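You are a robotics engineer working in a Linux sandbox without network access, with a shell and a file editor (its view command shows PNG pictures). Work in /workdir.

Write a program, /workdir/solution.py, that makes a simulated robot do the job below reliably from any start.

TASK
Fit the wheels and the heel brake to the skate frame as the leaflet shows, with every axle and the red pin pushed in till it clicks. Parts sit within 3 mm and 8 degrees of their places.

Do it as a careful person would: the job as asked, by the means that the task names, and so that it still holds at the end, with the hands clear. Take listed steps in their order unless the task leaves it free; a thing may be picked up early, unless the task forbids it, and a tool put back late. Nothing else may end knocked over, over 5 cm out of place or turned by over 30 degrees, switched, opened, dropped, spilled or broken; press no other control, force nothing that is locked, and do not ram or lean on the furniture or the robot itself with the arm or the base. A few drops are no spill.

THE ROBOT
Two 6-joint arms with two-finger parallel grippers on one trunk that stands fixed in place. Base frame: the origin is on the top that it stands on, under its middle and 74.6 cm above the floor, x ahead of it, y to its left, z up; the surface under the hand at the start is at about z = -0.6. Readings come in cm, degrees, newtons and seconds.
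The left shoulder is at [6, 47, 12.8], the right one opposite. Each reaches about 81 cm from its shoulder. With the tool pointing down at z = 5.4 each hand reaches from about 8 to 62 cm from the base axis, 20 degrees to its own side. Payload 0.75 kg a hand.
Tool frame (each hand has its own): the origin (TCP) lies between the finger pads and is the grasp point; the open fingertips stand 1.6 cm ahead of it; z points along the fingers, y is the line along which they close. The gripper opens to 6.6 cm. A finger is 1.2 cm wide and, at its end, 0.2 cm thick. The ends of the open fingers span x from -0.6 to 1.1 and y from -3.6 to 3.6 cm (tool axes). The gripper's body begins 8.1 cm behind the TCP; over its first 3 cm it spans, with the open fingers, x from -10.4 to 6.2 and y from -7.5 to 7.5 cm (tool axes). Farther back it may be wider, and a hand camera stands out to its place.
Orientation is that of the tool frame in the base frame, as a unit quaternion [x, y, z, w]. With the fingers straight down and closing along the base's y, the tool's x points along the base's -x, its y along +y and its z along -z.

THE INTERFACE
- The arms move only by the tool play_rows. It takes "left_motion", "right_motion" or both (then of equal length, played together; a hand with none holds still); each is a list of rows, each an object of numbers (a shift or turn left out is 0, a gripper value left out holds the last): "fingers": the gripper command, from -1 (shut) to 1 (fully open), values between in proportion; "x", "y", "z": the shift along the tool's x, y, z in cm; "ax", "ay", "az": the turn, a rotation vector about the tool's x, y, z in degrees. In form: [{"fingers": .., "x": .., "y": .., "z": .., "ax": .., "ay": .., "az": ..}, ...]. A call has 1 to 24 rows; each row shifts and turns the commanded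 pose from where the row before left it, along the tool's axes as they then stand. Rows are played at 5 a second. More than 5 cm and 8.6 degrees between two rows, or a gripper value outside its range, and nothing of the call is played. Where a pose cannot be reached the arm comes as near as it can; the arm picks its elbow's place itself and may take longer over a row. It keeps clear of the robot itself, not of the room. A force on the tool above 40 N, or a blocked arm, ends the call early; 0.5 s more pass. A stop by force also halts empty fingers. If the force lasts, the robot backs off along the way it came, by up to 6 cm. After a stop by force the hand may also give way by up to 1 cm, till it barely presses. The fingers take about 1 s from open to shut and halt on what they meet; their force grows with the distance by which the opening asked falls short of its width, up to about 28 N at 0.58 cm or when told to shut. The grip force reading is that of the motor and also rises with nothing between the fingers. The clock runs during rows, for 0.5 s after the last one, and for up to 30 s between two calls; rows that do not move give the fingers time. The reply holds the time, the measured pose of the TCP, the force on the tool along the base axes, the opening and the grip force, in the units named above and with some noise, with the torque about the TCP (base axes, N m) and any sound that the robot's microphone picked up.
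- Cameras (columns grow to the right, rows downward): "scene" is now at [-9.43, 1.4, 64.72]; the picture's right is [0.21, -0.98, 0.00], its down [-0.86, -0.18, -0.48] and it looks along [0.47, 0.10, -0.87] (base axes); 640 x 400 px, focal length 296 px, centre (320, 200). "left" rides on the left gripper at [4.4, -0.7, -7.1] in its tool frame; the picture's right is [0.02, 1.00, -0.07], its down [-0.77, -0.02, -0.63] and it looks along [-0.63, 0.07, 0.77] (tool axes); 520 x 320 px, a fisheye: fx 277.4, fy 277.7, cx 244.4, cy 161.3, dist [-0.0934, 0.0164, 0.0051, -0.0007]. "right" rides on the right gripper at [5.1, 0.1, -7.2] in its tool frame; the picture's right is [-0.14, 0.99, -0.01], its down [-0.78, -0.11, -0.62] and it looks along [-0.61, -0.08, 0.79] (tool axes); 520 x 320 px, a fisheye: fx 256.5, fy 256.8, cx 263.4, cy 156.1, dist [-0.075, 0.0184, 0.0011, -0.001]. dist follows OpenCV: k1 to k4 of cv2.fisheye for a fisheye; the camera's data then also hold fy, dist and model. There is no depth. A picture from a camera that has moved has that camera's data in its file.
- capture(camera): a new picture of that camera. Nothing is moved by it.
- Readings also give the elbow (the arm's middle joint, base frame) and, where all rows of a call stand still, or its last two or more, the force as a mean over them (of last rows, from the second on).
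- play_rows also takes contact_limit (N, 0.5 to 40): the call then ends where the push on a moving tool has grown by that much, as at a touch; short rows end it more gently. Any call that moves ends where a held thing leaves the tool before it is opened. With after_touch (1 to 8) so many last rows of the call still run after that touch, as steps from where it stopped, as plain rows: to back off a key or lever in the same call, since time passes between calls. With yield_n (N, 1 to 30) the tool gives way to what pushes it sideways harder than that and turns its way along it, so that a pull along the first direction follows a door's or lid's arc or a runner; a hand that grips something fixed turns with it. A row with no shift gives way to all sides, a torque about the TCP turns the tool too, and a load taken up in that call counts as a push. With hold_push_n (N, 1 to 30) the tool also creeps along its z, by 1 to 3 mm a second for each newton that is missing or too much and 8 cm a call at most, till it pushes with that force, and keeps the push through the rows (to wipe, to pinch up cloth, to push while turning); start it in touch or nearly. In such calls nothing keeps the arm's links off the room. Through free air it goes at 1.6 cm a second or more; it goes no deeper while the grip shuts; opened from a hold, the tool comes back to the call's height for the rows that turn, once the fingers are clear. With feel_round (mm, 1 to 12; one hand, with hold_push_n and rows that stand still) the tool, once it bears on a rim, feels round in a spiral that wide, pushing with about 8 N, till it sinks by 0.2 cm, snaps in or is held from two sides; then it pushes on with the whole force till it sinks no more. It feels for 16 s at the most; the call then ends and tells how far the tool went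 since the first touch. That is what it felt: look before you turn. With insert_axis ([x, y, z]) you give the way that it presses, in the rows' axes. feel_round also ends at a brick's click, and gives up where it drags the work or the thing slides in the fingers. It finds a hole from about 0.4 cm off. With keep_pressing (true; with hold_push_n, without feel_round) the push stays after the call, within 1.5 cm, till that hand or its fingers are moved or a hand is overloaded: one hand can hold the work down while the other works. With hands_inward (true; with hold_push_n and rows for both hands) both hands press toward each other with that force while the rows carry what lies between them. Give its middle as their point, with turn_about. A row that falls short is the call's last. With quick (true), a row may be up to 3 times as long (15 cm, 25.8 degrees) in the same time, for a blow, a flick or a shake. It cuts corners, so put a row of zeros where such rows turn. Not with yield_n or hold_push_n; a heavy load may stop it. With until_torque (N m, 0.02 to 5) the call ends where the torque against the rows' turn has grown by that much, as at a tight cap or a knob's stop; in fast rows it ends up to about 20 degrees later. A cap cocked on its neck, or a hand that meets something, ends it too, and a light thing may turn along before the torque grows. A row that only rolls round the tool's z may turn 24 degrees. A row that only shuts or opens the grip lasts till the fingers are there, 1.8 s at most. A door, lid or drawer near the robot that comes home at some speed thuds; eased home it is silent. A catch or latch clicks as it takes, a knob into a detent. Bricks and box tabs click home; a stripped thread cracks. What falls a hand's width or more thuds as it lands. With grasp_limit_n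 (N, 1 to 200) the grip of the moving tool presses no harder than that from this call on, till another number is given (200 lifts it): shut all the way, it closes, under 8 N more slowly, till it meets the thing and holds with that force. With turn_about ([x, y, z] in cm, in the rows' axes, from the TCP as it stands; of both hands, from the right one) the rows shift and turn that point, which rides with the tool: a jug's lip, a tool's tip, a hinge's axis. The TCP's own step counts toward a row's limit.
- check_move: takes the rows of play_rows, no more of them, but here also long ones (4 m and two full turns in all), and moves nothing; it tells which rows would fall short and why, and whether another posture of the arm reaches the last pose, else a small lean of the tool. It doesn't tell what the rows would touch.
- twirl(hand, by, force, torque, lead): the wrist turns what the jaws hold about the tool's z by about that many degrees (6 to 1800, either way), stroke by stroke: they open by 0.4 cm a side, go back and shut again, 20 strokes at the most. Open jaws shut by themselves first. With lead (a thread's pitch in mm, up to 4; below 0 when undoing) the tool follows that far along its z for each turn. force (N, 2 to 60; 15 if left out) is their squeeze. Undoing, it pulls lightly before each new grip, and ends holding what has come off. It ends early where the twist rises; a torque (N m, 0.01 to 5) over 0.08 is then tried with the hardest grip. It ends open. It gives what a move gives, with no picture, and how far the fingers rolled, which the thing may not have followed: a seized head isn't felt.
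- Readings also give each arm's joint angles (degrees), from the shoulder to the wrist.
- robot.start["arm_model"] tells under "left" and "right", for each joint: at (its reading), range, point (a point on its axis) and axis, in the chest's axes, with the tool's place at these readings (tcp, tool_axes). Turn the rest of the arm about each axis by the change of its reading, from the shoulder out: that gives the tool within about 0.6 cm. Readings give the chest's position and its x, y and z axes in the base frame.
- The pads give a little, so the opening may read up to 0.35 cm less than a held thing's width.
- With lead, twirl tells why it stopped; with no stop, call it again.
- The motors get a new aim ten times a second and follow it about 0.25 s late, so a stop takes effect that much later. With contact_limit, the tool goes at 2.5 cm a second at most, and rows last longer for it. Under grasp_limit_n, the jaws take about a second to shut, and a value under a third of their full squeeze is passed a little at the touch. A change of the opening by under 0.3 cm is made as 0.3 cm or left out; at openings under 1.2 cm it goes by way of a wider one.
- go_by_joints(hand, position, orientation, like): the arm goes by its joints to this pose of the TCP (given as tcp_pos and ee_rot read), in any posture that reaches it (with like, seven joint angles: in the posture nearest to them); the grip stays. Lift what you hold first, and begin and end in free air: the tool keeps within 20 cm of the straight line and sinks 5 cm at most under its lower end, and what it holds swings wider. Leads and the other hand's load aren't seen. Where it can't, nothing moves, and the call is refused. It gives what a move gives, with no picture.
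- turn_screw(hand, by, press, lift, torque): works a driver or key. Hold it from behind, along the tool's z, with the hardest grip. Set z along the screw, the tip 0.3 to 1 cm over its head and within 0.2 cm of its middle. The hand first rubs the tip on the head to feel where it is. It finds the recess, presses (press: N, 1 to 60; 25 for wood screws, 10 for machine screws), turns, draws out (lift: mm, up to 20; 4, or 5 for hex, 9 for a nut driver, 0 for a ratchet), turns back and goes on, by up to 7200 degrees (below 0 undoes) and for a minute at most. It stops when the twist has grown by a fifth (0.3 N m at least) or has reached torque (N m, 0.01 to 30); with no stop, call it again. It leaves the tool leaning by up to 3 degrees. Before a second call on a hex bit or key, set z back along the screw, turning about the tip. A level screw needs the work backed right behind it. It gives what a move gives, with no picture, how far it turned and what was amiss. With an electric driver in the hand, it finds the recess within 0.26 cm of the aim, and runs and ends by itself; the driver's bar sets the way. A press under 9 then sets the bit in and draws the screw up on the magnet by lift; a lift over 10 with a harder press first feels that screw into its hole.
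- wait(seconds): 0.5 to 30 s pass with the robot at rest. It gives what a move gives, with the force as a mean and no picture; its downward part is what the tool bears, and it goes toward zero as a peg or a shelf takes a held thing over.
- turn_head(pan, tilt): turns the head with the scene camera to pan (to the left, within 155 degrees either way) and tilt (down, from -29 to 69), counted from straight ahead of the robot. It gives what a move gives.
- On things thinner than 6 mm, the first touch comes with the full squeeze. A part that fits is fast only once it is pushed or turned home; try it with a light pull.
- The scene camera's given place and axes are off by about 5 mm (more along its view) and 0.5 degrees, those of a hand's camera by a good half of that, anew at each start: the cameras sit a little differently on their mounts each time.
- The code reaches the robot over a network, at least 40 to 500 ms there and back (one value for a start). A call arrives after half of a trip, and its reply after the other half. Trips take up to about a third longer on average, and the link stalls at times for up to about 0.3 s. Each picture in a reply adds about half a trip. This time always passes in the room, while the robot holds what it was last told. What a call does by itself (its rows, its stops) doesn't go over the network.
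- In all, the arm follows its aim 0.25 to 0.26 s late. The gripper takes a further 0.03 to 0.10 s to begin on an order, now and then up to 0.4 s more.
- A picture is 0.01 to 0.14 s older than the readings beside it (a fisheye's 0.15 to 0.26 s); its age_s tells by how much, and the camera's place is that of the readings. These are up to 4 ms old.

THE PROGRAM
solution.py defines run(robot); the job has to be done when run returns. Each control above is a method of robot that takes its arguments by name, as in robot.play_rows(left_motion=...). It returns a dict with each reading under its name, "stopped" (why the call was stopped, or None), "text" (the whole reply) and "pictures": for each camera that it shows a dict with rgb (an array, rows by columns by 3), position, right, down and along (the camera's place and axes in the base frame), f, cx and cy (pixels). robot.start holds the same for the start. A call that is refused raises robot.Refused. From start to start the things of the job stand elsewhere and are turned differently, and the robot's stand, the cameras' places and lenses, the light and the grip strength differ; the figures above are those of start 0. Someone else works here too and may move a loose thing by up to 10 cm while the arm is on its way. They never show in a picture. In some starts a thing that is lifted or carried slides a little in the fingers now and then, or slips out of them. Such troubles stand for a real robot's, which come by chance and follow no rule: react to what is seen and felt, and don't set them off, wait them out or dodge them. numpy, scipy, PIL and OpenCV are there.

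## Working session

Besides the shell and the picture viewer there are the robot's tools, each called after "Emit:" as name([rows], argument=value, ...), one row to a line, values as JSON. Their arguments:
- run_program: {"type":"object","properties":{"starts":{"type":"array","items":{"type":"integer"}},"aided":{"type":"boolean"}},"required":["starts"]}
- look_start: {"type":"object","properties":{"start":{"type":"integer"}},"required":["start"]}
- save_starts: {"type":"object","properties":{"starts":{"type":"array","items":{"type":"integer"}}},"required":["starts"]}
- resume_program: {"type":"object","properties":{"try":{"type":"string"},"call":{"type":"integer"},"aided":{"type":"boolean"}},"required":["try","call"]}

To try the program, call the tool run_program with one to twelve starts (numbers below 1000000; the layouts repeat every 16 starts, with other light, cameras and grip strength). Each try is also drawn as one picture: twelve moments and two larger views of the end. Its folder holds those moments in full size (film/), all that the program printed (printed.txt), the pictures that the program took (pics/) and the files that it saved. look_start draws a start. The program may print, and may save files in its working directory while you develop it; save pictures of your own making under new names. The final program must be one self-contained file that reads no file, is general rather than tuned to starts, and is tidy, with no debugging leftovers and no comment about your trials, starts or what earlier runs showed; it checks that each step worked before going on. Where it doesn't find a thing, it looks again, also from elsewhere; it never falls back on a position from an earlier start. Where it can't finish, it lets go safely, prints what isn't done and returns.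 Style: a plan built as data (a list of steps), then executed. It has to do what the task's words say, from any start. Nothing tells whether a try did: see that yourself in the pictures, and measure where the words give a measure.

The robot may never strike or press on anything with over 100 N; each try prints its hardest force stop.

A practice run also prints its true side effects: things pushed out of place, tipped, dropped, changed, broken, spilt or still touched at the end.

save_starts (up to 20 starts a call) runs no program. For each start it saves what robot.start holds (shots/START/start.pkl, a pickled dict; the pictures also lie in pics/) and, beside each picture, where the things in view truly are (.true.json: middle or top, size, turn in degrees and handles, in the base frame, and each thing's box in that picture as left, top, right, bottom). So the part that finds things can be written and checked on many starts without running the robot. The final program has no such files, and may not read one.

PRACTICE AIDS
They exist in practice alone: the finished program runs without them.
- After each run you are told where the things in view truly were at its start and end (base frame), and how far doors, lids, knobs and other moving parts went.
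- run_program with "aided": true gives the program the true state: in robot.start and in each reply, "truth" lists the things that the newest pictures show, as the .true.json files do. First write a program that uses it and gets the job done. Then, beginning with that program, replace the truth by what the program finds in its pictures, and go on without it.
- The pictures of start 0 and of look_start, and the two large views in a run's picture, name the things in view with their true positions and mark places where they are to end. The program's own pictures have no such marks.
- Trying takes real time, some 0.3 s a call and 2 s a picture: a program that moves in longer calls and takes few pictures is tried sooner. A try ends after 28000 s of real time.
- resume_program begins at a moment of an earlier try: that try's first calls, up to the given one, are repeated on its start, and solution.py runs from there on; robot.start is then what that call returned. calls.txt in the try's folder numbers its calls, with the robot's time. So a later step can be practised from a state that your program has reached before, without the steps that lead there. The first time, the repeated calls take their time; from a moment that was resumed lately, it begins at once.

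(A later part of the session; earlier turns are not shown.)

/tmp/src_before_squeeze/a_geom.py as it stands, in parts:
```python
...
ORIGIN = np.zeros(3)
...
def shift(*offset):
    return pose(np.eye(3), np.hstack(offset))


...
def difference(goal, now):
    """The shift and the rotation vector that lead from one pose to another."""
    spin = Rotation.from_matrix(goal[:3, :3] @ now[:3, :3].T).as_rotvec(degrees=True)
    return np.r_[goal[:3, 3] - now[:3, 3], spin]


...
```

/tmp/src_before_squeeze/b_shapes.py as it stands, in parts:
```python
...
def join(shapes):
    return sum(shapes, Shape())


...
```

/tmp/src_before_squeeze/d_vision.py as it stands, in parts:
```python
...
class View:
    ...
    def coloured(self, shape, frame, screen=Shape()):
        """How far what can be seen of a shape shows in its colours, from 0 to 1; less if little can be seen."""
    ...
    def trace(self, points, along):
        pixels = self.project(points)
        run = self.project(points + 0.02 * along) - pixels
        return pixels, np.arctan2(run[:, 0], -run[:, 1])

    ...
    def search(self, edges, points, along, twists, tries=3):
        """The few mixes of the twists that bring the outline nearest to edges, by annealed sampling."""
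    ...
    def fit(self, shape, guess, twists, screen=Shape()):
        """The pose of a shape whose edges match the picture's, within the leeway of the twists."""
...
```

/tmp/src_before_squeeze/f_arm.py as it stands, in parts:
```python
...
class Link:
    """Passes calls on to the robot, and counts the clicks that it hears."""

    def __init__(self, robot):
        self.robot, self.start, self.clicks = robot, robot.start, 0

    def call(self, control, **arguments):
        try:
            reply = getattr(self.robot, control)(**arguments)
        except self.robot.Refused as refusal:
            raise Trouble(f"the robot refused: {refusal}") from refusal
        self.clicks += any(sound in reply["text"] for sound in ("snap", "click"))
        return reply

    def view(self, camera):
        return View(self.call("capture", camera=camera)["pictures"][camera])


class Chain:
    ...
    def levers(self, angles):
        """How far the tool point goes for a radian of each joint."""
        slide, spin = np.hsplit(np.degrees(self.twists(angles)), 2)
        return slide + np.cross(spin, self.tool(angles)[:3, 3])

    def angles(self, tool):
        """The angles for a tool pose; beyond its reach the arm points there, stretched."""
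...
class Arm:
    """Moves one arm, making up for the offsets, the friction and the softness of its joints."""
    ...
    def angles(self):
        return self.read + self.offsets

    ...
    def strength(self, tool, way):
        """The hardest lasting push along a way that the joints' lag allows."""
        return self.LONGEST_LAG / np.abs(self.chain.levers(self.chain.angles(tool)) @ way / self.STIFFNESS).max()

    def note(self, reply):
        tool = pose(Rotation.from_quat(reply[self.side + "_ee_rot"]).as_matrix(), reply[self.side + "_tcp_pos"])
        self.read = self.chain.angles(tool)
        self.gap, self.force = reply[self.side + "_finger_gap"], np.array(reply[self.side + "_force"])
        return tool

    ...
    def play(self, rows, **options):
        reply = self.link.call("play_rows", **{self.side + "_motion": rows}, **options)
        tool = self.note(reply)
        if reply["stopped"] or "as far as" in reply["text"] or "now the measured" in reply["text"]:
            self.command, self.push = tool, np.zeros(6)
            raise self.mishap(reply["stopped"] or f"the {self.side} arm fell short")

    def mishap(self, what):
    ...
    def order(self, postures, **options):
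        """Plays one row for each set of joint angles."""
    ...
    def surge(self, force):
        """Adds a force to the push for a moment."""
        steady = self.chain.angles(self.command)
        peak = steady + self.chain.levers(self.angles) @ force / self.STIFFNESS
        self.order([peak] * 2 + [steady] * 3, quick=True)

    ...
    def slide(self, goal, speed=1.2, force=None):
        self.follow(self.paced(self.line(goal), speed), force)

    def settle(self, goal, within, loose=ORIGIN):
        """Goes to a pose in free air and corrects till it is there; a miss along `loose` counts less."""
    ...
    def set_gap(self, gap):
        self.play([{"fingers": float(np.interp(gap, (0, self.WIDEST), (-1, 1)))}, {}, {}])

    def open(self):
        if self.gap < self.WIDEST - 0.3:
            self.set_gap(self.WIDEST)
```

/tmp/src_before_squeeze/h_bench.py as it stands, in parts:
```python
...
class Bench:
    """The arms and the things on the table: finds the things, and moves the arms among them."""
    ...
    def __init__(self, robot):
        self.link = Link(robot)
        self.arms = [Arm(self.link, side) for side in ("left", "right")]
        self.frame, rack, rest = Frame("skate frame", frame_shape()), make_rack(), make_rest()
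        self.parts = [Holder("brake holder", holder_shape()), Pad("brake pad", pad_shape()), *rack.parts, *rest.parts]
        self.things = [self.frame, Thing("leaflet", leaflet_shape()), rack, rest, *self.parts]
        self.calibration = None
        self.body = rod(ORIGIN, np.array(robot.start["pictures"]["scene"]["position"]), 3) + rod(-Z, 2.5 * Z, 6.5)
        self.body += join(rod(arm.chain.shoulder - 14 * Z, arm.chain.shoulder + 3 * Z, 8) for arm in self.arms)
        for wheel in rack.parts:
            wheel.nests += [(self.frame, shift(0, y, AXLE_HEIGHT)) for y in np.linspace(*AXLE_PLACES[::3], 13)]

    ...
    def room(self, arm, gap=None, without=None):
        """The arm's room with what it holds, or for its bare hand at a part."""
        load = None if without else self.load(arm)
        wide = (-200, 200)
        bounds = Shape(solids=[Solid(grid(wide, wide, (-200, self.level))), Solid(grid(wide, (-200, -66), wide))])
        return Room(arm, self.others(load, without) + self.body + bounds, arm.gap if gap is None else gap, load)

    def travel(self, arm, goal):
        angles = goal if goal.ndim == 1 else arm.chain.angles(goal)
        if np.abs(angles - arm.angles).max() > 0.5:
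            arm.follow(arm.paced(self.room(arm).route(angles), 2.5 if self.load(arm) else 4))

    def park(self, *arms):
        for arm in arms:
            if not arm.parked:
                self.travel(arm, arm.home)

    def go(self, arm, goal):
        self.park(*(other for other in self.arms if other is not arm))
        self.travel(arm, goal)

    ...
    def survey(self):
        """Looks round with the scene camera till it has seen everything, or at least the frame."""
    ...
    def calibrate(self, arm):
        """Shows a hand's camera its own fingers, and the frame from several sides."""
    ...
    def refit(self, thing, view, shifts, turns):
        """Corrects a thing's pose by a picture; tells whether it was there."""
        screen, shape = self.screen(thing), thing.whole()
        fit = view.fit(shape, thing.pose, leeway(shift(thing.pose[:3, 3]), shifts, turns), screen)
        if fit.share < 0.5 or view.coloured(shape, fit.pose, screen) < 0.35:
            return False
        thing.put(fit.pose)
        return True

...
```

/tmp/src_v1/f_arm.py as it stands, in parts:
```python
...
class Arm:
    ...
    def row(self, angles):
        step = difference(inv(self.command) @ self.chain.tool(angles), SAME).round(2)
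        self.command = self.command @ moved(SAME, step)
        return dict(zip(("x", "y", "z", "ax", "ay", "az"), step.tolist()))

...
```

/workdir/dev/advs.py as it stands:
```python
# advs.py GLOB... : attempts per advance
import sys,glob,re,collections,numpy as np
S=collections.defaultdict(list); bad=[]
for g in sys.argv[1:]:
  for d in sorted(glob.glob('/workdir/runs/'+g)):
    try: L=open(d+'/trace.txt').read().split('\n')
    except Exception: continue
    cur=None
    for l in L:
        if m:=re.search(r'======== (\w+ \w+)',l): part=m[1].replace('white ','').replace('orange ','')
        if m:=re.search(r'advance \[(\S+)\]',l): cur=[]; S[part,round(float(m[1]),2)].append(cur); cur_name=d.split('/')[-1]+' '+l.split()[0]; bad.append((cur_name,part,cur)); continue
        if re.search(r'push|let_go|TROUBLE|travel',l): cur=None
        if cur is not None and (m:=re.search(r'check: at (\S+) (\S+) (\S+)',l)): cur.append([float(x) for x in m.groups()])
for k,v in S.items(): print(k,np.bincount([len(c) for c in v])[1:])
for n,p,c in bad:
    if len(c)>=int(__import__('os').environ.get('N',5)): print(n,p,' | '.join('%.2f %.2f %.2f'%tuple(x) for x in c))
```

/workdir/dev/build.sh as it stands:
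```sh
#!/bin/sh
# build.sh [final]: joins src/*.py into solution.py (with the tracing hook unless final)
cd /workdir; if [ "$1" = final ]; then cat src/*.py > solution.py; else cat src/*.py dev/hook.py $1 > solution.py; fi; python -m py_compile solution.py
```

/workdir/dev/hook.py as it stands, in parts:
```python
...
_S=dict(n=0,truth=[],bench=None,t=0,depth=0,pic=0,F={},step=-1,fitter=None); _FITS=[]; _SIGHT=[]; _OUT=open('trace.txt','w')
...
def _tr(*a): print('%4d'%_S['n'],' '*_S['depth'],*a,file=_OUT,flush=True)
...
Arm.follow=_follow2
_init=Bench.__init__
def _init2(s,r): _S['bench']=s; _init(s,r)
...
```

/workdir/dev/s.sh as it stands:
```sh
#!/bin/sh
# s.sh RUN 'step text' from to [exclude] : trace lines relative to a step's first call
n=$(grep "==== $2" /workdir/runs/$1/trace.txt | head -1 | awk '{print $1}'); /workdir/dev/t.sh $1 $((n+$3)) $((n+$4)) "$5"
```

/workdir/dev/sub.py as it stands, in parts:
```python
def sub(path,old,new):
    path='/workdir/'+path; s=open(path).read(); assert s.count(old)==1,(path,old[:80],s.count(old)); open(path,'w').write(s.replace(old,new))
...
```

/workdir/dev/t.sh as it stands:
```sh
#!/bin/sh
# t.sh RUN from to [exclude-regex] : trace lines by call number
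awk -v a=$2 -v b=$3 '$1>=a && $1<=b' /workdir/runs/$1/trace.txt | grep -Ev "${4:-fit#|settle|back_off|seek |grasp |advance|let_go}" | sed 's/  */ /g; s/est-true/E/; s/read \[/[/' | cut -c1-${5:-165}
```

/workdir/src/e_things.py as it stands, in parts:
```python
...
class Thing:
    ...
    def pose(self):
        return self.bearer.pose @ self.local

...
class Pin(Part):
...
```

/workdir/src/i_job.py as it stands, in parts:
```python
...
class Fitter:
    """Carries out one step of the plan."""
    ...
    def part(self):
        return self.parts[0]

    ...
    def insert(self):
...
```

```bash
cd /workdir && cat runs/0[123]*/trace.txt | grep -o "heard: [a-z, ]*" | sort | uniq -c; grep -l "heard: pop" runs/*/trace.txt; grep -B12 -A8 "heard: pop" runs/031_start12/trace.txt | grep -v fit# | cut -c1-140; dev/s.sh 031_start12 'red pin' 22 50 'fit#|settle|check|advance' | cut -c1-120
```

```text
      1 heard: pop
      1 heard: pop 
      1 heard: pop, snap
    213 heard: snap
      5 heard: snap 
     14 heard: thud
      4 heard: thud 
      1 heard: thud, thud, thud
runs/026_start3/trace.txt
runs/031_start10/trace.txt
runs/031_start12/trace.txt
 549    slide: miss 0.08 -0.09 0.01 force 0 read [3.91, 5.17, -1.21]
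 551    inspect: at -2.16 0.02 -0.09 0.01 -0.15 0.06 est-true -0.27 0.03 0.09 yaw -0.3 tilt 91/90
 551   pinch_home []
 554    travel: right q [ 23  12 103  34  55  89] at [ 37.7 -23.8  12.8]
 556    settle: miss -0.08 0.10 -0.06 -0.09 -0.22 0.29
 560    settle: miss -0.04 0.04 0.01 0.07 0.29 -0.11
 561    slide: miss 0.05 -0.06 0.22 force 0 read [1.52, 0.41, 2.77]
 562    slide: miss -0.01 -0.03 0.06 force 0 read [-5.24, -3.31, 1.32]
 563       !! heard: pop
 563    set_gap: 0.00 -> 4.53 (28 N)
 564       !! heard: snap
 565    slide: miss 0.02 -0.05 -0.11 force 0 read [-0.22, 0.49, -3.96]
 566    inspect: at -2.18 0.13 -0.09 0.02 0.09 -0.64 est-true -0.20 0.10 0.10 yaw -0.0 tilt 91/90
 567  travel: right q [  1 -19 102   1  96  -1] at [ 26.2 -46.2  25.3]
 567  END t=1134 cpu=95
 503 sightings: #331 red pin 1.93 at 42.49 -35.66 0.07 up -0.09 -0.00 1.00 E -0.04 0.28 0.13 yaw -1.0 tilt 85/95
 503 agreed: 1.89 True E -0.07 0.27 0.13 yaw -0.7 tilt 85/95
 503 agreed: 1.87 True E -0.07 0.27 0.13 yaw -0.8 tilt 85/95
 503 seek: red pin at 44.09 -35.64 -0.07 up -0.09 0.00 1.00 E -0.07 0.27 0.13 yaw -0.7 tilt 85/95
 503 choose: cost 8 right [ 42.5 -35.7 0.1] tilt pick 7 place 13 width 1.3 to [ 36.1 -20.1 6.5] up [0. 0. 1.]
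 503 grasp []
 505 travel: right q [ 20 13 107 -3 53 20] at [ 39.4 -35.7 8.1]
 506 locate: red pin 42.37 -35.98 0.01 E -0.21 -0.05 0.06 yaw -2.2 tilt 85/95
 509 locate: red pin 42.34 -36.00 0.05 E -0.25 -0.08 0.11 yaw -2.4 tilt 85/95
 512 locate: red pin 42.34 -36.03 0.09 E -0.25 -0.10 0.14 yaw -2.2 tilt 85/95
 513 set_gap: 0.00 -> 1.27 (28 N)
 514 slide: miss -0.15 0.04 -0.01 force 0 [-0.42, 0.18, -4.67]
 517 travel: right q [ 55 10 111 -12 50 54] at [ 28.3 -21.1 7.6]
 523 slide: miss -0.05 -0.06 -0.07 force 0 [-4.14, -4.62, -0.53]
 525 slide: miss -0.09 -0.07 0.00 force 0 [-5.08, -4.43, -1.58]
 527 slide: miss -0.11 -0.02 0.00 force 0 [-5.16, -4.9, -1.48]
 528 slide: miss -0.37 -0.02 -0.12 force 0 [-8.61, -6.27, 1.35]
 529 slide: miss -0.44 -0.04 -0.07 force 3 [-11.21, -6.98, 0.57]
 530 slide: miss -0.43 0.00 -0.04 force 5 [-14.05, -7.68, 1.99]
 531 slide: miss -0.45 0.01 -0.04 force 8 [-16.49, -8.02, 2.47]
```

```bash
cd /workdir && grep -B9 -A12 "heard: pop" runs/026_start3/trace.txt | grep -v fit# | cut -c1-130; echo; dev/t.sh 031_start12 531 551 'fit#|settle|check|advance' | cut -c1-120; echo; dev/s.sh 029_start39 'red pin' 15 70 'fit#|settle|check|advance|locate|sight|agreed' | cut -c1-100 | tail -32
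```

```text
 506     slide: miss -0.48 0.34 0.06 force 7 read [-10.63, -4.83, -1.3]
 507     slide: miss -0.48 0.25 0.01 force 10 read [-10.04, 9.08, -0.52]
 508     slide: miss -0.50 0.18 -0.09 force 12 read [-15.97, -6.38, 1.81]
 509     slide: miss -0.46 0.25 0.02 force 14 read [-17.67, -11.59, -0.11]
 510     slide: miss -0.49 0.21 -0.02 force 14 read [-15.08, 6.89, -1.05]
 511     surge: +3 read [-15.4, 2.92, -0.32]
 512     slide: miss -0.52 0.02 -0.24 force 14 read [-17.99, -3.48, 2.21]
 513     surge: +6 read [-16.6, -4.96, 1.02]
 514     slide: miss -0.48 0.17 -0.04 force 14 read [-19.64, -9.26, -1.13]
 515        !! heard: pop | stopped in row 3 (right hand): the arm was blocked (hand on something outside); the commanded pose is 
 515      TROUBLE stopped in row 3 (right hand): the arm was blocked (hand on something outside); the commanded pose is now the me
 516       !! heard: snap
 516    slide: miss -0.64 0.36 0.60 force 0 read [1.7, 9.82, -0.73]
 518    inspect: at -0.42 0.16 -0.04 0.00 0.39 -0.64 est-true 0.27 -0.01 -0.20 yaw 0.9 tilt 90/90
 520  travel: right q [  1 -19 102   2  96  -2] at [ 26.2 -46.   25.4]
 520  END t=918 cpu=81

 531 slide: miss -0.45 0.01 -0.04 force 8 [-16.49, -8.02, 2.47]
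 532 slide: miss 0.14 -0.06 0.15 force 10 [-12.14, -2.94, 0.16]
 533 slide: miss -0.40 0.00 0.08 force 10 [-19.19, -7.61, 0.02]
 534 slide: miss -0.01 0.01 -0.03 force 0 [-1.23, 1.3, 0.76]
 534 push: left 1.93 strength 28
 534 let_go []
 536 slide: miss -0.10 -0.08 0.01 force 0 [0.06, -0.67, -3.88]
 538 inspect: at -2.08 0.07 -0.16 0.01 0.37 0.09 E -0.19 0.08 0.01 yaw -0.3 tilt 91/90
 538 press_home []
 539 travel: right q [ 60 8 119 -38 40 80] at [ 30. -21.1 7.9]
 541 set_gap: 0.00 -> 0.00 (20 N)
 543 slide: miss -0.03 -0.02 0.01 force 0 [-4.56, -5.04, -0.37]
 544 slide: miss -0.48 0.25 -0.20 force 0 [-8.34, -5.48, 0.08]
 545 slide: miss -0.47 0.22 -0.17 force 3 [-10.67, -6.1, -0.53]
 546 slide: miss -0.47 0.20 -0.30 force 5 [-14.27, -7.13, 0.11]
 547 slide: miss -0.48 0.26 -0.27 force 8 [-15.54, -3.79, -3.4]
 548 slide: miss -0.10 0.16 0.02 force 0 [-1.64, 0.75, -1.55]
 548 push: left 2.08 strength 28
 549 slide: miss 0.08 -0.09 0.01 force 0 [3.91, 5.17, -1.21]
 551 inspect: at -2.16 0.02 -0.09 0.01 -0.15 0.06 E -0.27 0.03 0.09 yaw -0.3 tilt 91/90
 551 pinch_home []

 459 slide: miss -0.42 -0.02 -0.06 force 0 [-4.1, -5.66, -1.43]
 460 slide: miss -0.40 -0.06 -0.10 force 3 [-3.93, 2.24, 0.61]
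 461 slide: miss -0.38 -0.09 -0.12 force 5 [-6.9, 0.34, 0.03]
 462 slide: miss 0.13 -0.16 -0.02 force 8 [-9.55, -3.8, -2.19]
 463 slide: miss -0.42 -0.11 -0.02 force 8 [-14.22, -9.95, 0.71]
 464 slide: miss -0.49 -0.13 -0.03 force 10 [-11.85, 2.91, 2.24]
 465 slide: miss 0.00 -0.01 -0.02 force 0 [-1.21, -1.85, -0.32]
 465 push: left 1.91 strength 14
 465 let_go []
 467 slide: miss -0.06 -0.03 -0.37 force 0 [0.42, -0.53, -4.29]
 469 inspect: at -2.06 -0.08 -0.16 0.00 0.12 0.13 E 0.06 0.43 -0.25 yaw -0.5 tilt 91/90
 469 press_home []
 470 travel: right q [ 79 34 81 -33 67 102] at [24. -4.9 8.2]
 472 set_gap: 0.00 -> 0.00 (16 N)
 474 slide: miss -0.11 -0.05 -0.24 force 0 [0.99, 8.5, -1.28]
 475 slide: miss -0.36 0.04 -0.20 force 0 [-1.95, -1.41, -3.6]
 476 slide: miss -0.44 0.07 -0.12 force 3 [-4.2, 3.47, -2.87]
 477 slide: miss -0.48 0.02 -0.15 force 5 [-7.95, -4.78, 0.07]
 478 slide: miss -0.45 0.04 -0.06 force 8 [-11.42, -5.06, -0.68]
 479 slide: miss -0.49 0.13 -0.10 force 10 [-14.02, -4.82, -0.16]
 480 slide: miss -0.42 0.00 -0.10 force 13 [-15.91, -4.76, 0.32]
 481 slide: miss -0.51 -0.04 -0.19 force 14 [-18.23, -4.96, -0.64]
 482 slide: miss -0.48 0.06 -0.21 force 14 [-16.98, 1.24, -1.03]
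 483 surge: +3 [-13.1, -0.46, -0.89]
 484 !! heard: snap
 484 slide: miss -0.09 -0.02 -0.12 force 14 [-16.75, -2.74, 0.18]
 485 slide: miss -0.08 0.13 -0.10 force 0 [1.01, 4.3, 0.0]
 485 push: left 0.01 strength 14
 486 slide: miss -0.01 -0.13 -0.21 force 0 [2.18, 7.73, -1.32]
 488 inspect: at -0.05 -0.07 -0.04 0.00 -0.24 0.43 E -0.07 0.41 -0.19 yaw -1.3 tilt 91/90
 489 travel: right q [ 1 -19 103 2 95 -1] at [ 26.2 -46.1 24.9]
 489 END t=921 cpu=96
```

```bash
cd /workdir && cat > dev/reds.py <<'EOF'
# reds.py 'part' GLOB... : position against force in the pushes
import sys,glob,re
for g in sys.argv[2:]:
  for d in sorted(glob.glob('/workdir/runs/'+g)):
    try: L=open(d+'/trace.txt').read().split('\n')
    except Exception: continue
    on=False; seq=[]; out=[]
    for l in L:
        if '========' in l: on=sys.argv[1] in l
        if not on: continue
        if re.search('check:|settle',l): seq=[]
        if m:=re.search(r'slide: miss (\S+) .* force (\d+)',l): seq.append((float(m[1]),m[2]))
        if m:=re.search(r'push: left (\S+)',l):
            left=float(m[1])+seq[-1][0]; row=[]
            for miss,f in seq[-2::-1]: row.append('%s:%.1f'%(f,left)); left+=0.5+miss
            out.append(' '.join(row[::-1]))
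    print(d.split('/')[-1][:3]+d.split('start')[1],' || '.join(out))
EOF
python dev/reds.py 'red pin' '02[89]*'; python dev/reds.py 'black' '028*'
```

```text
0281 0:2.9 2:2.7 5:2.2 5:2.1 7:2.0 10:2.0 || 0:2.2 0:2.1 2:2.1 5:2.1 7:2.0 10:2.0 12:1.9 15:0.6 15:-0.1
02810 0:3.1 0:2.9 3:2.7 5:2.5 8:2.1 8:2.0 10:1.9 || 0:2.2 0:2.1 3:2.1 5:2.0 8:2.0 10:2.0 13:1.9 15:1.6 18:0.8 18:-0.1
02814 0:2.9 0:2.9 3:2.8 5:2.7 8:2.6 10:2.6 || 0:1.2 3:1.1 5:1.1 8:0.4 8:0.4 10:0.4 13:0.3 15:0.3 16:0.2 16:-0.2
0289 0:3.0 2:2.8 5:2.7 7:2.6 10:2.1 10:1.9 || 0:2.3 0:2.1 2:2.1 5:2.0 8:2.0 10:2.0 12:1.9 15:1.3 15:0.6 15:-0.1
02932 0:3.1 0:2.9 2:2.8 5:2.4 5:2.2 7:2.1 10:1.9 || 0:2.2 0:2.1 2:2.1 5:2.0 7:2.0 10:2.0 12:2.0 15:1.5 15:0.8 15:0.2 15:-0.0
02933 0:3.0 0:2.9 2:2.8 5:2.8 8:2.8 10:2.7 || 0:1.5 0:1.4 2:1.4 5:1.1 8:1.0 10:1.0 12:0.9 15:0.8 15:0.8 15:-0.1
02934 0:3.0 0:2.9 2:2.8 5:2.4 5:2.1 7:2.0 10:2.0 || 0:1.4 0:1.4 2:1.3 5:1.3 7:1.3 10:1.2 12:1.2 15:1.2 17:1.1 18:1.1 18:0.4 18:-0.1
02935 0:3.0 0:2.8 3:2.6 5:2.3 8:2.0 8:2.0 10:1.9 || 0:0.5 0:0.4 3:0.4 5:0.4 8:0.3 10:0.3 13:0.3 14:0.3 14:0.3 14:-0.1
02936 0:2.8 3:2.8 5:2.8 8:2.2 8:2.0 10:2.0 || 0:2.2 0:2.1 3:2.1 5:2.1 8:2.1 10:2.1 13:2.0 15:2.0 18:1.5 18:0.9 18:0.2 18:0.0
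02937 0:3.3 3:2.8 3:2.7 5:2.2 5:2.1 8:1.9 10:1.8 || 0:2.3 0:2.1 3:2.0 5:2.0 8:2.0 10:1.9 13:1.9 15:0.3 15:-0.2
02938 0:3.2 2:2.8 2:2.7 5:2.6 8:2.6 10:1.9 10:1.9 || 0:0.5 0:0.3 2:0.2 5:0.2 7:0.2 10:0.1 13:0.0 14:-0.0 14:-0.0
02939 0:2.9 0:2.9 3:2.8 5:2.6 8:2.0 8:1.9 10:1.9 || 0:0.7 0:0.6 3:0.5 5:0.5 8:0.4 10:0.4 13:0.4 14:0.4 14:0.3 14:-0.1
0281 0:2.8 0:2.5 2:1.8 2:1.2 2:0.6 || 0:0.6 0:0.1 0:0.1 2:0.0 5:0.0 7:0.0 10:-0.0 12:-0.0 14:-0.0
02810 0:2.7 0:2.2 0:1.8 0:1.6 2:1.1 2:0.6 || 0:0.8 0:0.3 0:0.1 2:0.1 5:0.1 7:0.1 10:0.1 12:0.1 15:0.0 18:0.0 20:-0.0
02814 0:3.0 0:2.6 0:2.2 0:1.8 0:1.6 3:0.9 3:0.8 || 0:1.1 0:0.7 0:0.2 0:0.1 3:0.1 5:0.1 8:0.1 10:0.1 13:0.1 14:0.1 14:0.0
0289 0:2.7 0:2.1 0:1.7 0:1.3 0:0.9 0:0.3 || 0:0.5 0:0.1 0:0.1 3:0.1 5:0.1 8:0.1 10:0.1 13:0.1 15:0.1 18:-0.0
```

```bash
cd /workdir
cat dev/x_probe.py | head -20; cat > dev/x_press.py <<'EOF'
def _run(robot):
    bench=Bench(robot); bench.survey(); arm=bench.arms[1]; bench.calibrate(arm)
    seat=lambda d: bench.frame.pose@shift(-1.94-d,-13.0,6.4)
    way=bench.frame.pose[:3,0]; room=bench.room(arm,0)
    cost,press=min(((room.cost([seat(3)@p,seat(-1.2)@p]),p) for p in Pin.presses),key=itemgetter(0))
    bench.go(arm,seat(1)@press); arm.set_gap(0)
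    call=bench.link.call
    def spy(c,**k):
        t=_S['t']; r=call(c,**k); _S['dt']=_S['t']-t; return r
    bench.link.call=spy
    def say(w): _tr(w,'dt %.1f'%_S['dt'],'along %.1f'%(arm.force@way),'F',arm.force,'waist Ncm %.0f'%(arm.chain.levers(arm.angles)[0]@arm.force),'lag',arm.chain.angles(arm.command)-arm.read,'x %.2f'%(difference(arm.pose,seat(-1.58)@press)[:3]@way))
    for pattern in ('end','pulse1','ramp'):
      for extra in (4,8,12,16):
        try:
            arm.slide(seat(-1.2)@press,0.3,ORIGIN); arm.settle(seat(-1.2)@press,0.15)
            lasting=arm.strength(arm.pose,way); arm.slide(seat(-2.0)@press,0.25,lasting*way); say('== %s +%d lasting %.1f'%(pattern,extra,lasting))
            steady=arm.chain.angles(arm.command); peak=steady+arm.chain.levers(arm.angles)@(extra*way)/arm.STIFFNESS
            if pattern=='end': arm.order([peak],quick=True); say('peak'); arm.order([steady]*3,quick=True); say('back')
            if pattern=='pulse1': arm.order([peak]+[steady]*3,quick=True); say('back')
            if pattern=='ramp': arm.order([(peak+steady)/2,peak],quick=True); say('peak'); arm.order([steady]*3,quick=True); say('back')
        except Trouble as e: say('trouble')
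    arm.slide(seat(1)@press,0.5,ORIGIN); bench.park(arm)
EOF
dev/build.sh dev/x_press.py
```

```text
def _run(robot):
    b=Bench(robot); out=[]
    b.park(*b.arms)
    arm=b.arms[0]
    for gap,N in ((0,40),(6.6,40),(3.2,500)):
        arm.set_gap(gap); arm.set_gap(gap); n=0; rnd=np.random.default_rng(1)
        while n<N:
            az=rnd.uniform(-40,60); z=rnd.uniform(1,12); Rr=turn(Z*az)@turn(np.r_[rnd.normal(0,22),rnd.normal(0,10),0])@turn(Z*rnd.uniform(-150,150))@DOWN
            Ts=[shift(arm.chain.shoulder*[1,1,0]+carry(turn(Z*az),(r,0,z)))@Rr for r in (24,19,18,17,16,15,14,13,12,11,10,9,8)]
            if min(arm.chain.margin(arm.chain.angles(T)) for T in Ts[:9])<0: continue
            n+=1; rows=[dict(zip(("x","y","z","ax","ay","az"),difference(inv(A)@B,SAME).tolist())) for A,B in zip([arm.command]+Ts,Ts)]
            r=robot._r.check_move(left_motion=rows)
            out.append((gap,Ts,r['text']))
    _pk.dump(out,open('probe.pkl','wb'))
```

Emit:
run_program(starts=[39], aided=true)

```text
start 39: the program ran to its end; ended at 148 s after 69 calls; force stops 0; side effects: none; picture: runs/032_start39/film.png
truly, at the start (base frame, cm): white wheel middle [51.6, 31.7, 4.1], turned 95.0 degrees; orange wheel middle [44.8, 31.0, 4.3], turned 95.0 degrees; orange wheel middle [50.8, 40.8, 4.3], turned 95.0 degrees; white wheel middle [44.0, 40.3, 4.1], turned 95.0 degrees; brake holder middle [40.8, -13.5, 1.8], turned -130.0 degrees; brake pad middle [36.8, -27.4, 1.8], turned -142.0 degrees; gold axle middle [18.4, -13.8, 1.9], turned -127.0 degrees; gold axle middle [16.0, -17.0, 1.9], turned -127.0 degrees; gold axle middle [13.5, -20.2, 1.9], turned -127.0 degrees; black axle middle [11.4, -23.6, 1.9], turned -127.0 degrees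; red pin middle [9.0, -26.8, 1.8], turned -127.0 degrees; axle rest middle [13.3, -20.0, 1.0], turned -127.0 degrees; wheel rack middle [47.8, 36.0, 1.2], turned -85.0 degrees; skate leaflet middle [63.0, 2.9, 13.2], turned -97.0 degrees
truly, at the end (base frame, cm): white wheel middle [51.6, 31.7, 4.1], turned 95.0 degrees; orange wheel middle [44.8, 31.0, 4.3], turned 95.0 degrees; orange wheel middle [50.8, 40.8, 4.3], turned 95.0 degrees; white wheel middle [44.0, 40.3, 4.1], turned 95.0 degrees; brake holder middle [40.8, -13.5, 1.8], turned -130.0 degrees; brake pad middle [36.8, -27.4, 1.8], turned -142.0 degrees; gold axle middle [18.4, -13.8, 1.9], turned -127.0 degrees; gold axle middle [16.0, -17.0, 1.9], turned -127.0 degrees; gold axle middle [13.5, -20.2, 1.9], turned -127.0 degrees; black axle middle [11.4, -23.6, 1.9], turned -127.0 degrees; red pin middle [9.0, -26.8, 1.8], turned -127.0 degrees; wheel rack middle [47.8, 36.0, 1.2], turned -85.0 degrees; axle rest middle [13.3, -20.0, 1.0], turned -127.0 degrees
```

```bash
cd /workdir && grep -E "dt |!!" runs/032_start39/trace.txt | sed 's/  */ /g' | cut -c1-150
```

```text
 16 == end +4 lasting 12.6 dt 2.5 along -18.6 F [-20.3 -9.8 3.9] waist Ncm 710 lag [-5.67 0.39 -0.56 -1.76 -0.67 -0.2 ] x 0.01
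 17 peak dt 0.9 along -22.0 F [-23.8 -10.1 4.2] waist Ncm 865 lag [-7.28 0.48 -0.74 -2.35 -0.51 -0.18] x -0.00
 18 back dt 1.3 along -18.3 F [-19.8 -8.6 4.4] waist Ncm 715 lag [-5.6 0.34 -0.41 -2.03 -0.78 -0.22] x 0.01
 20 == end +8 lasting 12.6 dt 2.6 along -17.9 F [-19. -5.7 5.2] waist Ncm 749 lag [-5.72 0.24 -0.33 -1.48 -0.58 -0.37] x -0.02
 21 !! stopped in row 1 (right hand): the arm was blocked (hand on something outside); the commanded pose is now the measured one
 21 trouble dt 1.2 along -0.1 F [0.8 6.2 1.5] waist Ncm 109 lag [0. 0. 0. 0. 0. 0.] x 0.00
 26 == end +12 lasting 12.6 dt 2.5 along -17.3 F [-17.6 -0.8 2.6] waist Ncm 797 lag [-5.67 0.16 -0.68 -2.31 -0.7 0.16] x -0.03
 27 !! stopped in row 1 (right hand): the arm was blocked (hand on something outside); the commanded pose is now the measured one
 27 trouble dt 1.2 along -0.0 F [0.5 3.4 0.7] waist Ncm 57 lag [0. 0. 0. 0. 0. 0.] x -0.03
 30 == end +16 lasting 12.6 dt 2.5 along -16.5 F [-17.1 -2.4 4.1] waist Ncm 738 lag [-5.67 0.32 -0.92 -1.74 -0.15 -0.09] x -0.02
 31 !! stopped in row 1 (right hand): the arm was blocked (hand on something outside); the commanded pose is now the measured one
 31 trouble dt 1.2 along 0.6 F [1.3 4.9 0.3] waist Ncm 55 lag [0. 0. 0. 0. 0. 0.] x -0.02
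 36 == pulse1 +4 lasting 12.6 dt 2.5 along -15.9 F [-17.5 -9.8 -0.3] waist Ncm 585 lag [-5.56 0.39 -0.79 -2.1 -0.33 0.04] x -0.02
 37 back dt 1.5 along -16.4 F [-17.3 -4.4 3.9] waist Ncm 703 lag [-5.57 0.39 -0.8 -2.1 -0.32 0.03] x -0.02
 42 == pulse1 +8 lasting 12.6 dt 2.5 along -17.6 F [-18.8 -6.7 4. ] waist Ncm 717 lag [-5.77 0.64 -0.85 -1.94 -0.68 0.04] x -0.01
 43 back dt 1.5 along -18.4 F [-20.6 -13.2 2.2] waist Ncm 647 lag [-5.64 0.52 -0.52 -2.38 -0.96 0.23] x -0.00
 46 == pulse1 +12 lasting 12.6 dt 2.5 along -17.6 F [-19.4 -10.3 1.7] waist Ncm 658 lag [-5.51 0.8 -1.01 -2.08 -0.2 0.19] x -0.02
 47 back dt 1.5 along -16.3 F [-17.3 -5.5 1.4] waist Ncm 673 lag [-5.51 0.77 -0.98 -2.08 -0.23 0.08] x -0.02
 49 == pulse1 +16 lasting 12.6 dt 2.5 along -17.8 F [-19.1 -7.3 5.4] waist Ncm 715 lag [-5.66 0.74 -1.16 -1.66 -0.48 -0.07] x -0.03
 50 !! stopped in row 3 (right hand): the arm was blocked (hand on something outside); the commanded pose is now the measured one
 50 trouble dt 1.2 along 0.4 F [1.5 7.1 1.2] waist Ncm 98 lag [0. 0. 0. 0. 0. 0.] x -0.02
 53 == ramp +4 lasting 12.6 dt 2.5 along -15.9 F [-16.3 -1. 5. ] waist Ncm 734 lag [-5.57 0.73 -1. -1.77 -0.33 0.21] x -0.03
 54 peak dt 1.3 along -21.2 F [-22.1 -4.4 4.9] waist Ncm 924 lag [-7.13 0.81 -1.12 -2.51 -0.2 0.27] x -0.03
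 55 back dt 1.3 along -16.1 F [-16.2 0.7 5.1] waist Ncm 770 lag [-5.47 0.78 -1. -2.06 -0.27 0.18] x -0.02
 57 == ramp +8 lasting 12.6 dt 2.5 along -18.3 F [-19.6 -7.2 5.4] waist Ncm 742 lag [-5.52 0.82 -1.08 -1.81 -0.12 0.1 ] x -0.00
 58 !! stopped in row 2 (right hand): the arm was blocked (hand on something outside); the commanded pose is now the measured one
 58 trouble dt 1.4 along -0.3 F [0.2 3.5 0. ] waist Ncm 73 lag [0. 0. 0. 0. 0. 0.] x -0.00
 60 == ramp +12 lasting 12.6 dt 2.5 along -17.2 F [-18.4 -6.7 1.7] waist Ncm 699 lag [-5.7 0.5 -0.78 -2.05 -0.49 -0. ] x -0.03
 61 !! stopped in row 2 (right hand): the arm was blocked (hand on something outside); the commanded pose is now the measured one
 61 trouble dt 1.4 along 1.7 F [2.2 3.2 0.6] waist Ncm -27 lag [0. 0. 0. 0. 0. 0.] x -0.04
 65 == ramp +16 lasting 12.6 dt 2.5 along -18.2 F [-19.9 -10.1 3.6] waist Ncm 687 lag [-5.86 0.56 -1.04 -1.95 -0.48 -0.02] x -0.04
 66 !! stopped in row 2 (right hand): the arm was blocked (hand on something outside); the commanded pose is now the measured one
 66 trouble dt 1.3 along 0.3 F [ 1. 4.3 -0.4] waist Ncm 55 lag [0. 0. 0. 0. 0. 0.] x -0.03
```

```bash
cd /workdir && sed -i "s/for pattern in ('end','pulse1','ramp'):/for pattern in ('end',):/; s/for extra in (4,8,12,16):/for extra in (5,6,7,24,32):/" dev/x_press.py; dev/build.sh dev/x_press.py
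```

```text
(no output)
```

Emit:
run_program(starts=[39], aided=true)

```text
start 39: the program ran to its end; ended at 124 s after 51 calls; force stops 0; side effects: none; picture: runs/033_start39/film.png
truly, at the start (base frame, cm): white wheel middle [51.6, 31.7, 4.1], turned 95.0 degrees; orange wheel middle [44.8, 31.0, 4.3], turned 95.0 degrees; orange wheel middle [50.8, 40.8, 4.3], turned 95.0 degrees; white wheel middle [44.0, 40.3, 4.1], turned 95.0 degrees; brake holder middle [40.8, -13.5, 1.8], turned -130.0 degrees; brake pad middle [36.8, -27.4, 1.8], turned -142.0 degrees; gold axle middle [18.4, -13.8, 1.9], turned -127.0 degrees; gold axle middle [16.0, -17.0, 1.9], turned -127.0 degrees; gold axle middle [13.5, -20.2, 1.9], turned -127.0 degrees; black axle middle [11.4, -23.6, 1.9], turned -127.0 degrees; red pin middle [9.0, -26.8, 1.8], turned -127.0 degrees; axle rest middle [13.3, -20.0, 1.0], turned -127.0 degrees; wheel rack middle [47.8, 36.0, 1.2], turned -85.0 degrees; skate leaflet middle [63.0, 2.9, 13.2], turned -97.0 degrees
truly, at the end (base frame, cm): white wheel middle [51.6, 31.7, 4.1], turned 95.0 degrees; orange wheel middle [44.8, 31.0, 4.3], turned 95.0 degrees; orange wheel middle [50.8, 40.8, 4.3], turned 95.0 degrees; white wheel middle [44.0, 40.3, 4.1], turned 95.0 degrees; brake holder middle [40.8, -13.5, 1.8], turned -130.0 degrees; brake pad middle [36.8, -27.4, 1.8], turned -142.0 degrees; gold axle middle [18.4, -13.8, 1.9], turned -127.0 degrees; gold axle middle [16.0, -17.0, 1.9], turned -127.0 degrees; gold axle middle [13.5, -20.2, 1.9], turned -127.0 degrees; black axle middle [11.4, -23.6, 1.9], turned -127.0 degrees; red pin middle [9.0, -26.8, 1.8], turned -127.0 degrees; wheel rack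 middle [47.8, 36.0, 1.2], turned -85.0 degrees; axle rest middle [13.3, -20.0, 1.0], turned -127.0 degrees
```

```bash
cd /workdir && grep -E "dt |!!" runs/033_start39/trace.txt | sed 's/  */ /g' | cut -c1-150
```

```text
 19 == end +5 lasting 12.6 dt 2.5 along -18.2 F [-19.7 -8.5 -0.5] waist Ncm 715 lag [-5.77 0.25 -0.61 -2.27 -0.37 -0.24] x -0.05
 20 peak dt 0.9 along -22.6 F [-23.7 -5.5 2.6] waist Ncm 971 lag [-7.83 0.28 -0.75 -2.85 -0.32 -0.26] x -0.06
 21 back dt 1.8 along 0.6 F [1.1 3.6 0.9] waist Ncm 27 lag [-7.74 0.24 -0.62 -2.55 -0.07 -0.17] x -1.86
 30 == end +6 lasting 12.3 dt 4.9 along -6.7 F [-7.3 -3.3 -0.9] waist Ncm 263 lag [-10.38 0.44 -1.13 -3.4 -0.1 -0.23] x -0.05
 31 peak dt 0.9 along -14.1 F [-13.8 3.1 3.3] waist Ncm 717 lag [-12.87 0.45 -1.25 -4.09 -0.06 -0.25] x -0.07
 32 back dt 1.3 along -5.3 F [-5.7 -2.5 0.9] waist Ncm 207 lag [-10.38 0.44 -1.14 -3.4 -0.11 -0.23] x -0.05
 41 == end +7 lasting 12.5 dt 2.7 along -16.2 F [-16.9 -3.2 4.1] waist Ncm 711 lag [-13.28 0.57 -1.43 -4.43 -0.7 -0.45] x -0.07
 42 !! stopped in row 1 (right hand): the arm was blocked (hand on something outside); the commanded pose is now the measured one
 42 trouble dt 1.3 along 0.7 F [1.2 3.5 0.4] waist Ncm 27 lag [0. 0. 0. 0. 0. 0.] x -0.06
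 45 !! stopped in row 3 (right hand): the arm was blocked (hand on something outside); the commanded pose is now the measured one
 45 trouble dt 1.3 along 0.7 F [ 1.1 2.8 -0.5] waist Ncm 15 lag [0. 0. 0. 0. 0. 0.] x -0.05
 48 !! stopped in row 4 (right hand): the arm was blocked (hand on something outside); the commanded pose is now the measured one
 48 trouble dt 1.3 along -0.1 F [0.3 3. 0.7] waist Ncm 57 lag [0. 0. 0. 0. 0. 0.] x -0.06
```

```bash
cd /workdir && grep -H "out of reach" runs/02[5-9]*/trace.txt runs/03*/trace.txt | sed 's/trace.txt//; s/  */ /g; s/out of reach, approached as far as the arm can//' | cut -c1-260; sed -n '382,388p' runs/030_start10/calls.txt | cut -c1-300; cat > dev/x_press.py <<'EOF'
def _run(robot):
    bench=Bench(robot); bench.survey()
    way=bench.frame.pose[:3,0]
    for arm in bench.arms: bench.calibrate(arm)
    bench.park(*bench.arms)
    for arm,y in zip(bench.arms,(13,-13)):
        seat=lambda d: bench.frame.pose@shift(-1.94-d,y,6.4)
        room=bench.room(arm,0)
        cost,press=min(((room.cost([seat(3)@p,seat(-1.2)@p]),p) for p in Pin.presses),key=itemgetter(0))
        bench.travel(arm,seat(1)@press); arm.set_gap(0)
        arm.slide(seat(-1.2)@press,0.3,ORIGIN); arm.slide(seat(-2.0)@press,0.25,12*way); _tr('dt',_S['F'])
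    with suppress(Trouble): arm.surge(12*way)
    _tr('dt',_S['F']); r=bench.link.call('wait',seconds=1); _tr('dt',_S['F'])
    for arm in bench.arms: arm.play([{'z':-1,'x':0}]*4)
EOF
dev/build.sh dev/x_press.py
```

```text
runs/027_start10/: 401 !! left hand : row 7 (row 7: the arm can't take that pose from this posture; short by 0.6 cm and 3.0 degrees)
runs/027_start10/: 770 !! left hand : row 7 (row 7: the arm can't take that pose from this posture; short by 0.6 cm and 1.0 degrees)
runs/027_start13/: 654 !! right hand : row 5 (row 5: the arm would meet the robot's body; short by 0.5 cm and 0.0 degrees)
runs/027_start13/: 660 !! right hand : row 5 (row 5: the arm would meet the robot's body; short by 0.5 cm and 0.0 degrees)
runs/027_start13/: 666 !! right hand : row 5 (row 5: the arm would meet the robot's body; short by 0.5 cm and 0.0 degrees)
runs/027_start6/: 342 !! right hand : row 2 (row 2: the arm can't take that pose from this posture; short by 1.6 cm and 2.0 degrees)
runs/029_start35/: 352 !! right hand : row 1 (row 1: the arm is stretched; short by 1.3 cm and 1.0 degrees)
runs/030_start10/: 382 !! left hand : row 8 (row 8: the arm can't take that pose from this posture; short by 2.1 cm and 5.0 degrees)
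runs/030_start10/: 384 !! left hand : row 3 (row 3: the arm can't take that pose from this posture; short by 1.5 cm and 1.0 degrees)
382 860.7 s play_rows
383 862.1 s play_rows
384 863.8 s play_rows
385 865.2 s play_rows
386 871.1 s play_rows
387 872.9 s play_rows
388 873.2 s capture
```

Emit:
run_program(starts=[39], aided=true)

```text
start 39: the program ran to its end; ended at 105 s after 36 calls; force stops 0; side effects: none; picture: runs/034_start39/film.png
truly, at the start (base frame, cm): white wheel middle [51.6, 31.7, 4.1], turned 95.0 degrees; orange wheel middle [44.8, 31.0, 4.3], turned 95.0 degrees; orange wheel middle [50.8, 40.8, 4.3], turned 95.0 degrees; white wheel middle [44.0, 40.3, 4.1], turned 95.0 degrees; brake holder middle [40.8, -13.5, 1.8], turned -130.0 degrees; brake pad middle [36.8, -27.4, 1.8], turned -142.0 degrees; gold axle middle [18.4, -13.8, 1.9], turned -127.0 degrees; gold axle middle [16.0, -17.0, 1.9], turned -127.0 degrees; gold axle middle [13.5, -20.2, 1.9], turned -127.0 degrees; black axle middle [11.4, -23.6, 1.9], turned -127.0 degrees; red pin middle [9.0, -26.8, 1.8], turned -127.0 degrees; axle rest middle [13.3, -20.0, 1.0], turned -127.0 degrees; wheel rack middle [47.8, 36.0, 1.2], turned -85.0 degrees; skate leaflet middle [63.0, 2.9, 13.2], turned -97.0 degrees
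truly, at the end (base frame, cm): white wheel middle [51.6, 31.7, 4.1], turned 95.0 degrees; orange wheel middle [44.8, 31.0, 4.3], turned 95.0 degrees; orange wheel middle [50.8, 40.8, 4.3], turned 95.0 degrees; white wheel middle [44.0, 40.3, 4.1], turned 95.0 degrees; brake holder middle [40.8, -13.5, 1.8], turned -130.0 degrees; brake pad middle [36.8, -27.4, 1.8], turned -142.0 degrees; gold axle middle [18.4, -13.8, 1.9], turned -127.0 degrees; gold axle middle [16.0, -17.0, 1.9], turned -127.0 degrees; gold axle middle [13.5, -20.2, 1.9], turned -127.0 degrees; black axle middle [11.4, -23.6, 1.9], turned -127.0 degrees; red pin middle [9.0, -26.8, 1.8], turned -127.0 degrees; wheel rack middle [47.8, 36.0, 1.2], turned -85.0 degrees; axle rest middle [13.3, -20.0, 1.0], turned -127.0 degrees; skate leaflet middle [63.0, 2.9, 13.2], turned -97.0 degrees
```

```bash
cd /workdir && grep -E "dt |!!" runs/034_start39/trace.txt | sed 's/  */ /g' | cut -c1-350
```

```text
 27 dt {'left': [-21.38, 8.69, 5.16], 'right': [4.05, 1.73, 3.29]}
 32 dt {'left': [-21.36, 7.95, 5.2], 'right': [-16.09, -4.16, 4.84]}
 33 !! stopped in row 3 (right hand): the arm was blocked (hand on something outside); the commanded pose is now the measured one
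 33 dt {'left': [0.3, 0.2, -0.2], 'right': [0.9, 2.9, 0.2]}
 34 dt {'left': [0.02, -0.55, 0.06], 'right': [0.79, 3.6, 0.33]}
```

```bash
cd /workdir && cat > /tmp/e.py <<'EOF'
import sys; sys.path.insert(0,'dev')
from sub import *
sub('src/f_arm.py','''    """Passes calls on to the robot, and counts the clicks that it hears."""

    def __init__(self, robot):
        self.robot, self.start, self.clicks = robot, robot.start, 0
''','''    """Passes calls on to the robot, and counts the clicks that it hears."""

    def __init__(self, robot):
        self.robot, self.start, self.clicks = robot, robot.start, 0
        self.arms = [Arm(self, side) for side in ("left", "right")]
''')
sub('src/f_arm.py','''        self.clicks += any(sound in reply["text"] for sound in ("snap", "click"))
''','''        self.clicks += any(sound in reply["text"] for sound in ("snap", "click")) - ("pop" in reply["text"])
''')
sub('src/f_arm.py','''        if reply["stopped"] or "as far as" in reply["text"] or "now the measured" in reply["text"]:
            self.command, self.push = tool, np.zeros(6)
''','''        if reply["stopped"] or "as far as" in reply["text"] or "now the measured" in reply["text"]:
            for arm in self.link.arms if reply["stopped"] else [self]:
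                arm.command, arm.push = arm.note(reply), np.zeros(6)
''')
sub('src/f_arm.py','''        tool = self.note(reply)
        if reply''','''        self.note(reply)
        if reply''')
sub('src/h_bench.py','''        self.arms = [Arm(self.link, side) for side in ("left", "right")]
''','''        self.arms = self.link.arms
''')
sub('src/h_bench.py','''view.coloured(shape, fit.pose, screen) < 0.35:''','''view.coloured(shape, fit.pose, screen) < np.clip(0.95 - fit.share, 0.12, 0.35):''')
sub('dev/hook.py','''_init=Bench.__init__''','''_order=Arm.order
def _order2(s,postures,**k):
    try: _order(s,postures,**k)
    except Trouble as e:
        if 'short' in str(e): _tr('ROWS',' '.join(str(np.round(p).astype(int)) for p in postures[:10]),'now',s.read.round())
        raise
Arm.order=_order2
_init=Bench.__init__''')
EOF
python /tmp/e.py; cat > dev/x_press.py <<'EOF'
_plan=make_plan
def make_plan(): return [_plan()[i] for i in (0,7,8,9,10)]
_push=Fitter.push
def _push2(s,arm,home,short,hardest):
    if s.part.name!='red pin' or short>0: return _push(s,arm,home,short,hardest)
    R=s.seat()[:3,:3]; left=lambda: difference(home,arm.pose)[:3]@R
    arm.slide(shift((0.8-left()[0])*s.way)@home,0.25,ORIGIN)
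    for lat in ((0,0),(4,0),(-4,0),(0,3),(0,-3),(8,0),(0,0)):
        arm.slide(shift(-(left()[0]+0.4)*s.way)@home,0.25,ORIGIN); arm.settle(shift(-left()[0]*s.way)@home,0.1,s.way)
        arm.slide(shift((0.5-left()[0])*s.way)@home,0.25,6*s.way); l0=left()[0]; log=[]
        for f in np.arange(10,26,1.0):
            if s.clicked: break
            arm.slide(arm.pose,0.25,R@np.r_[f,lat]); lag=(arm.chain.angles(arm.command)-arm.read)[0]
            log.append('%.0f:%.1f:%.2f'%(f,abs(lag),left()[0]))
            if left()[0]<l0-0.25 or abs(lag)>6.9: break
        _tr('dt lat',lat,'%.2f'%l0,' '.join(log),'yz',left()[1:],'F',arm.force@R)
    _push(s,arm,home,short,hardest)
Fitter.push=_push2
EOF
dev/build.sh dev/x_press.py
```

```text
(no output)
```

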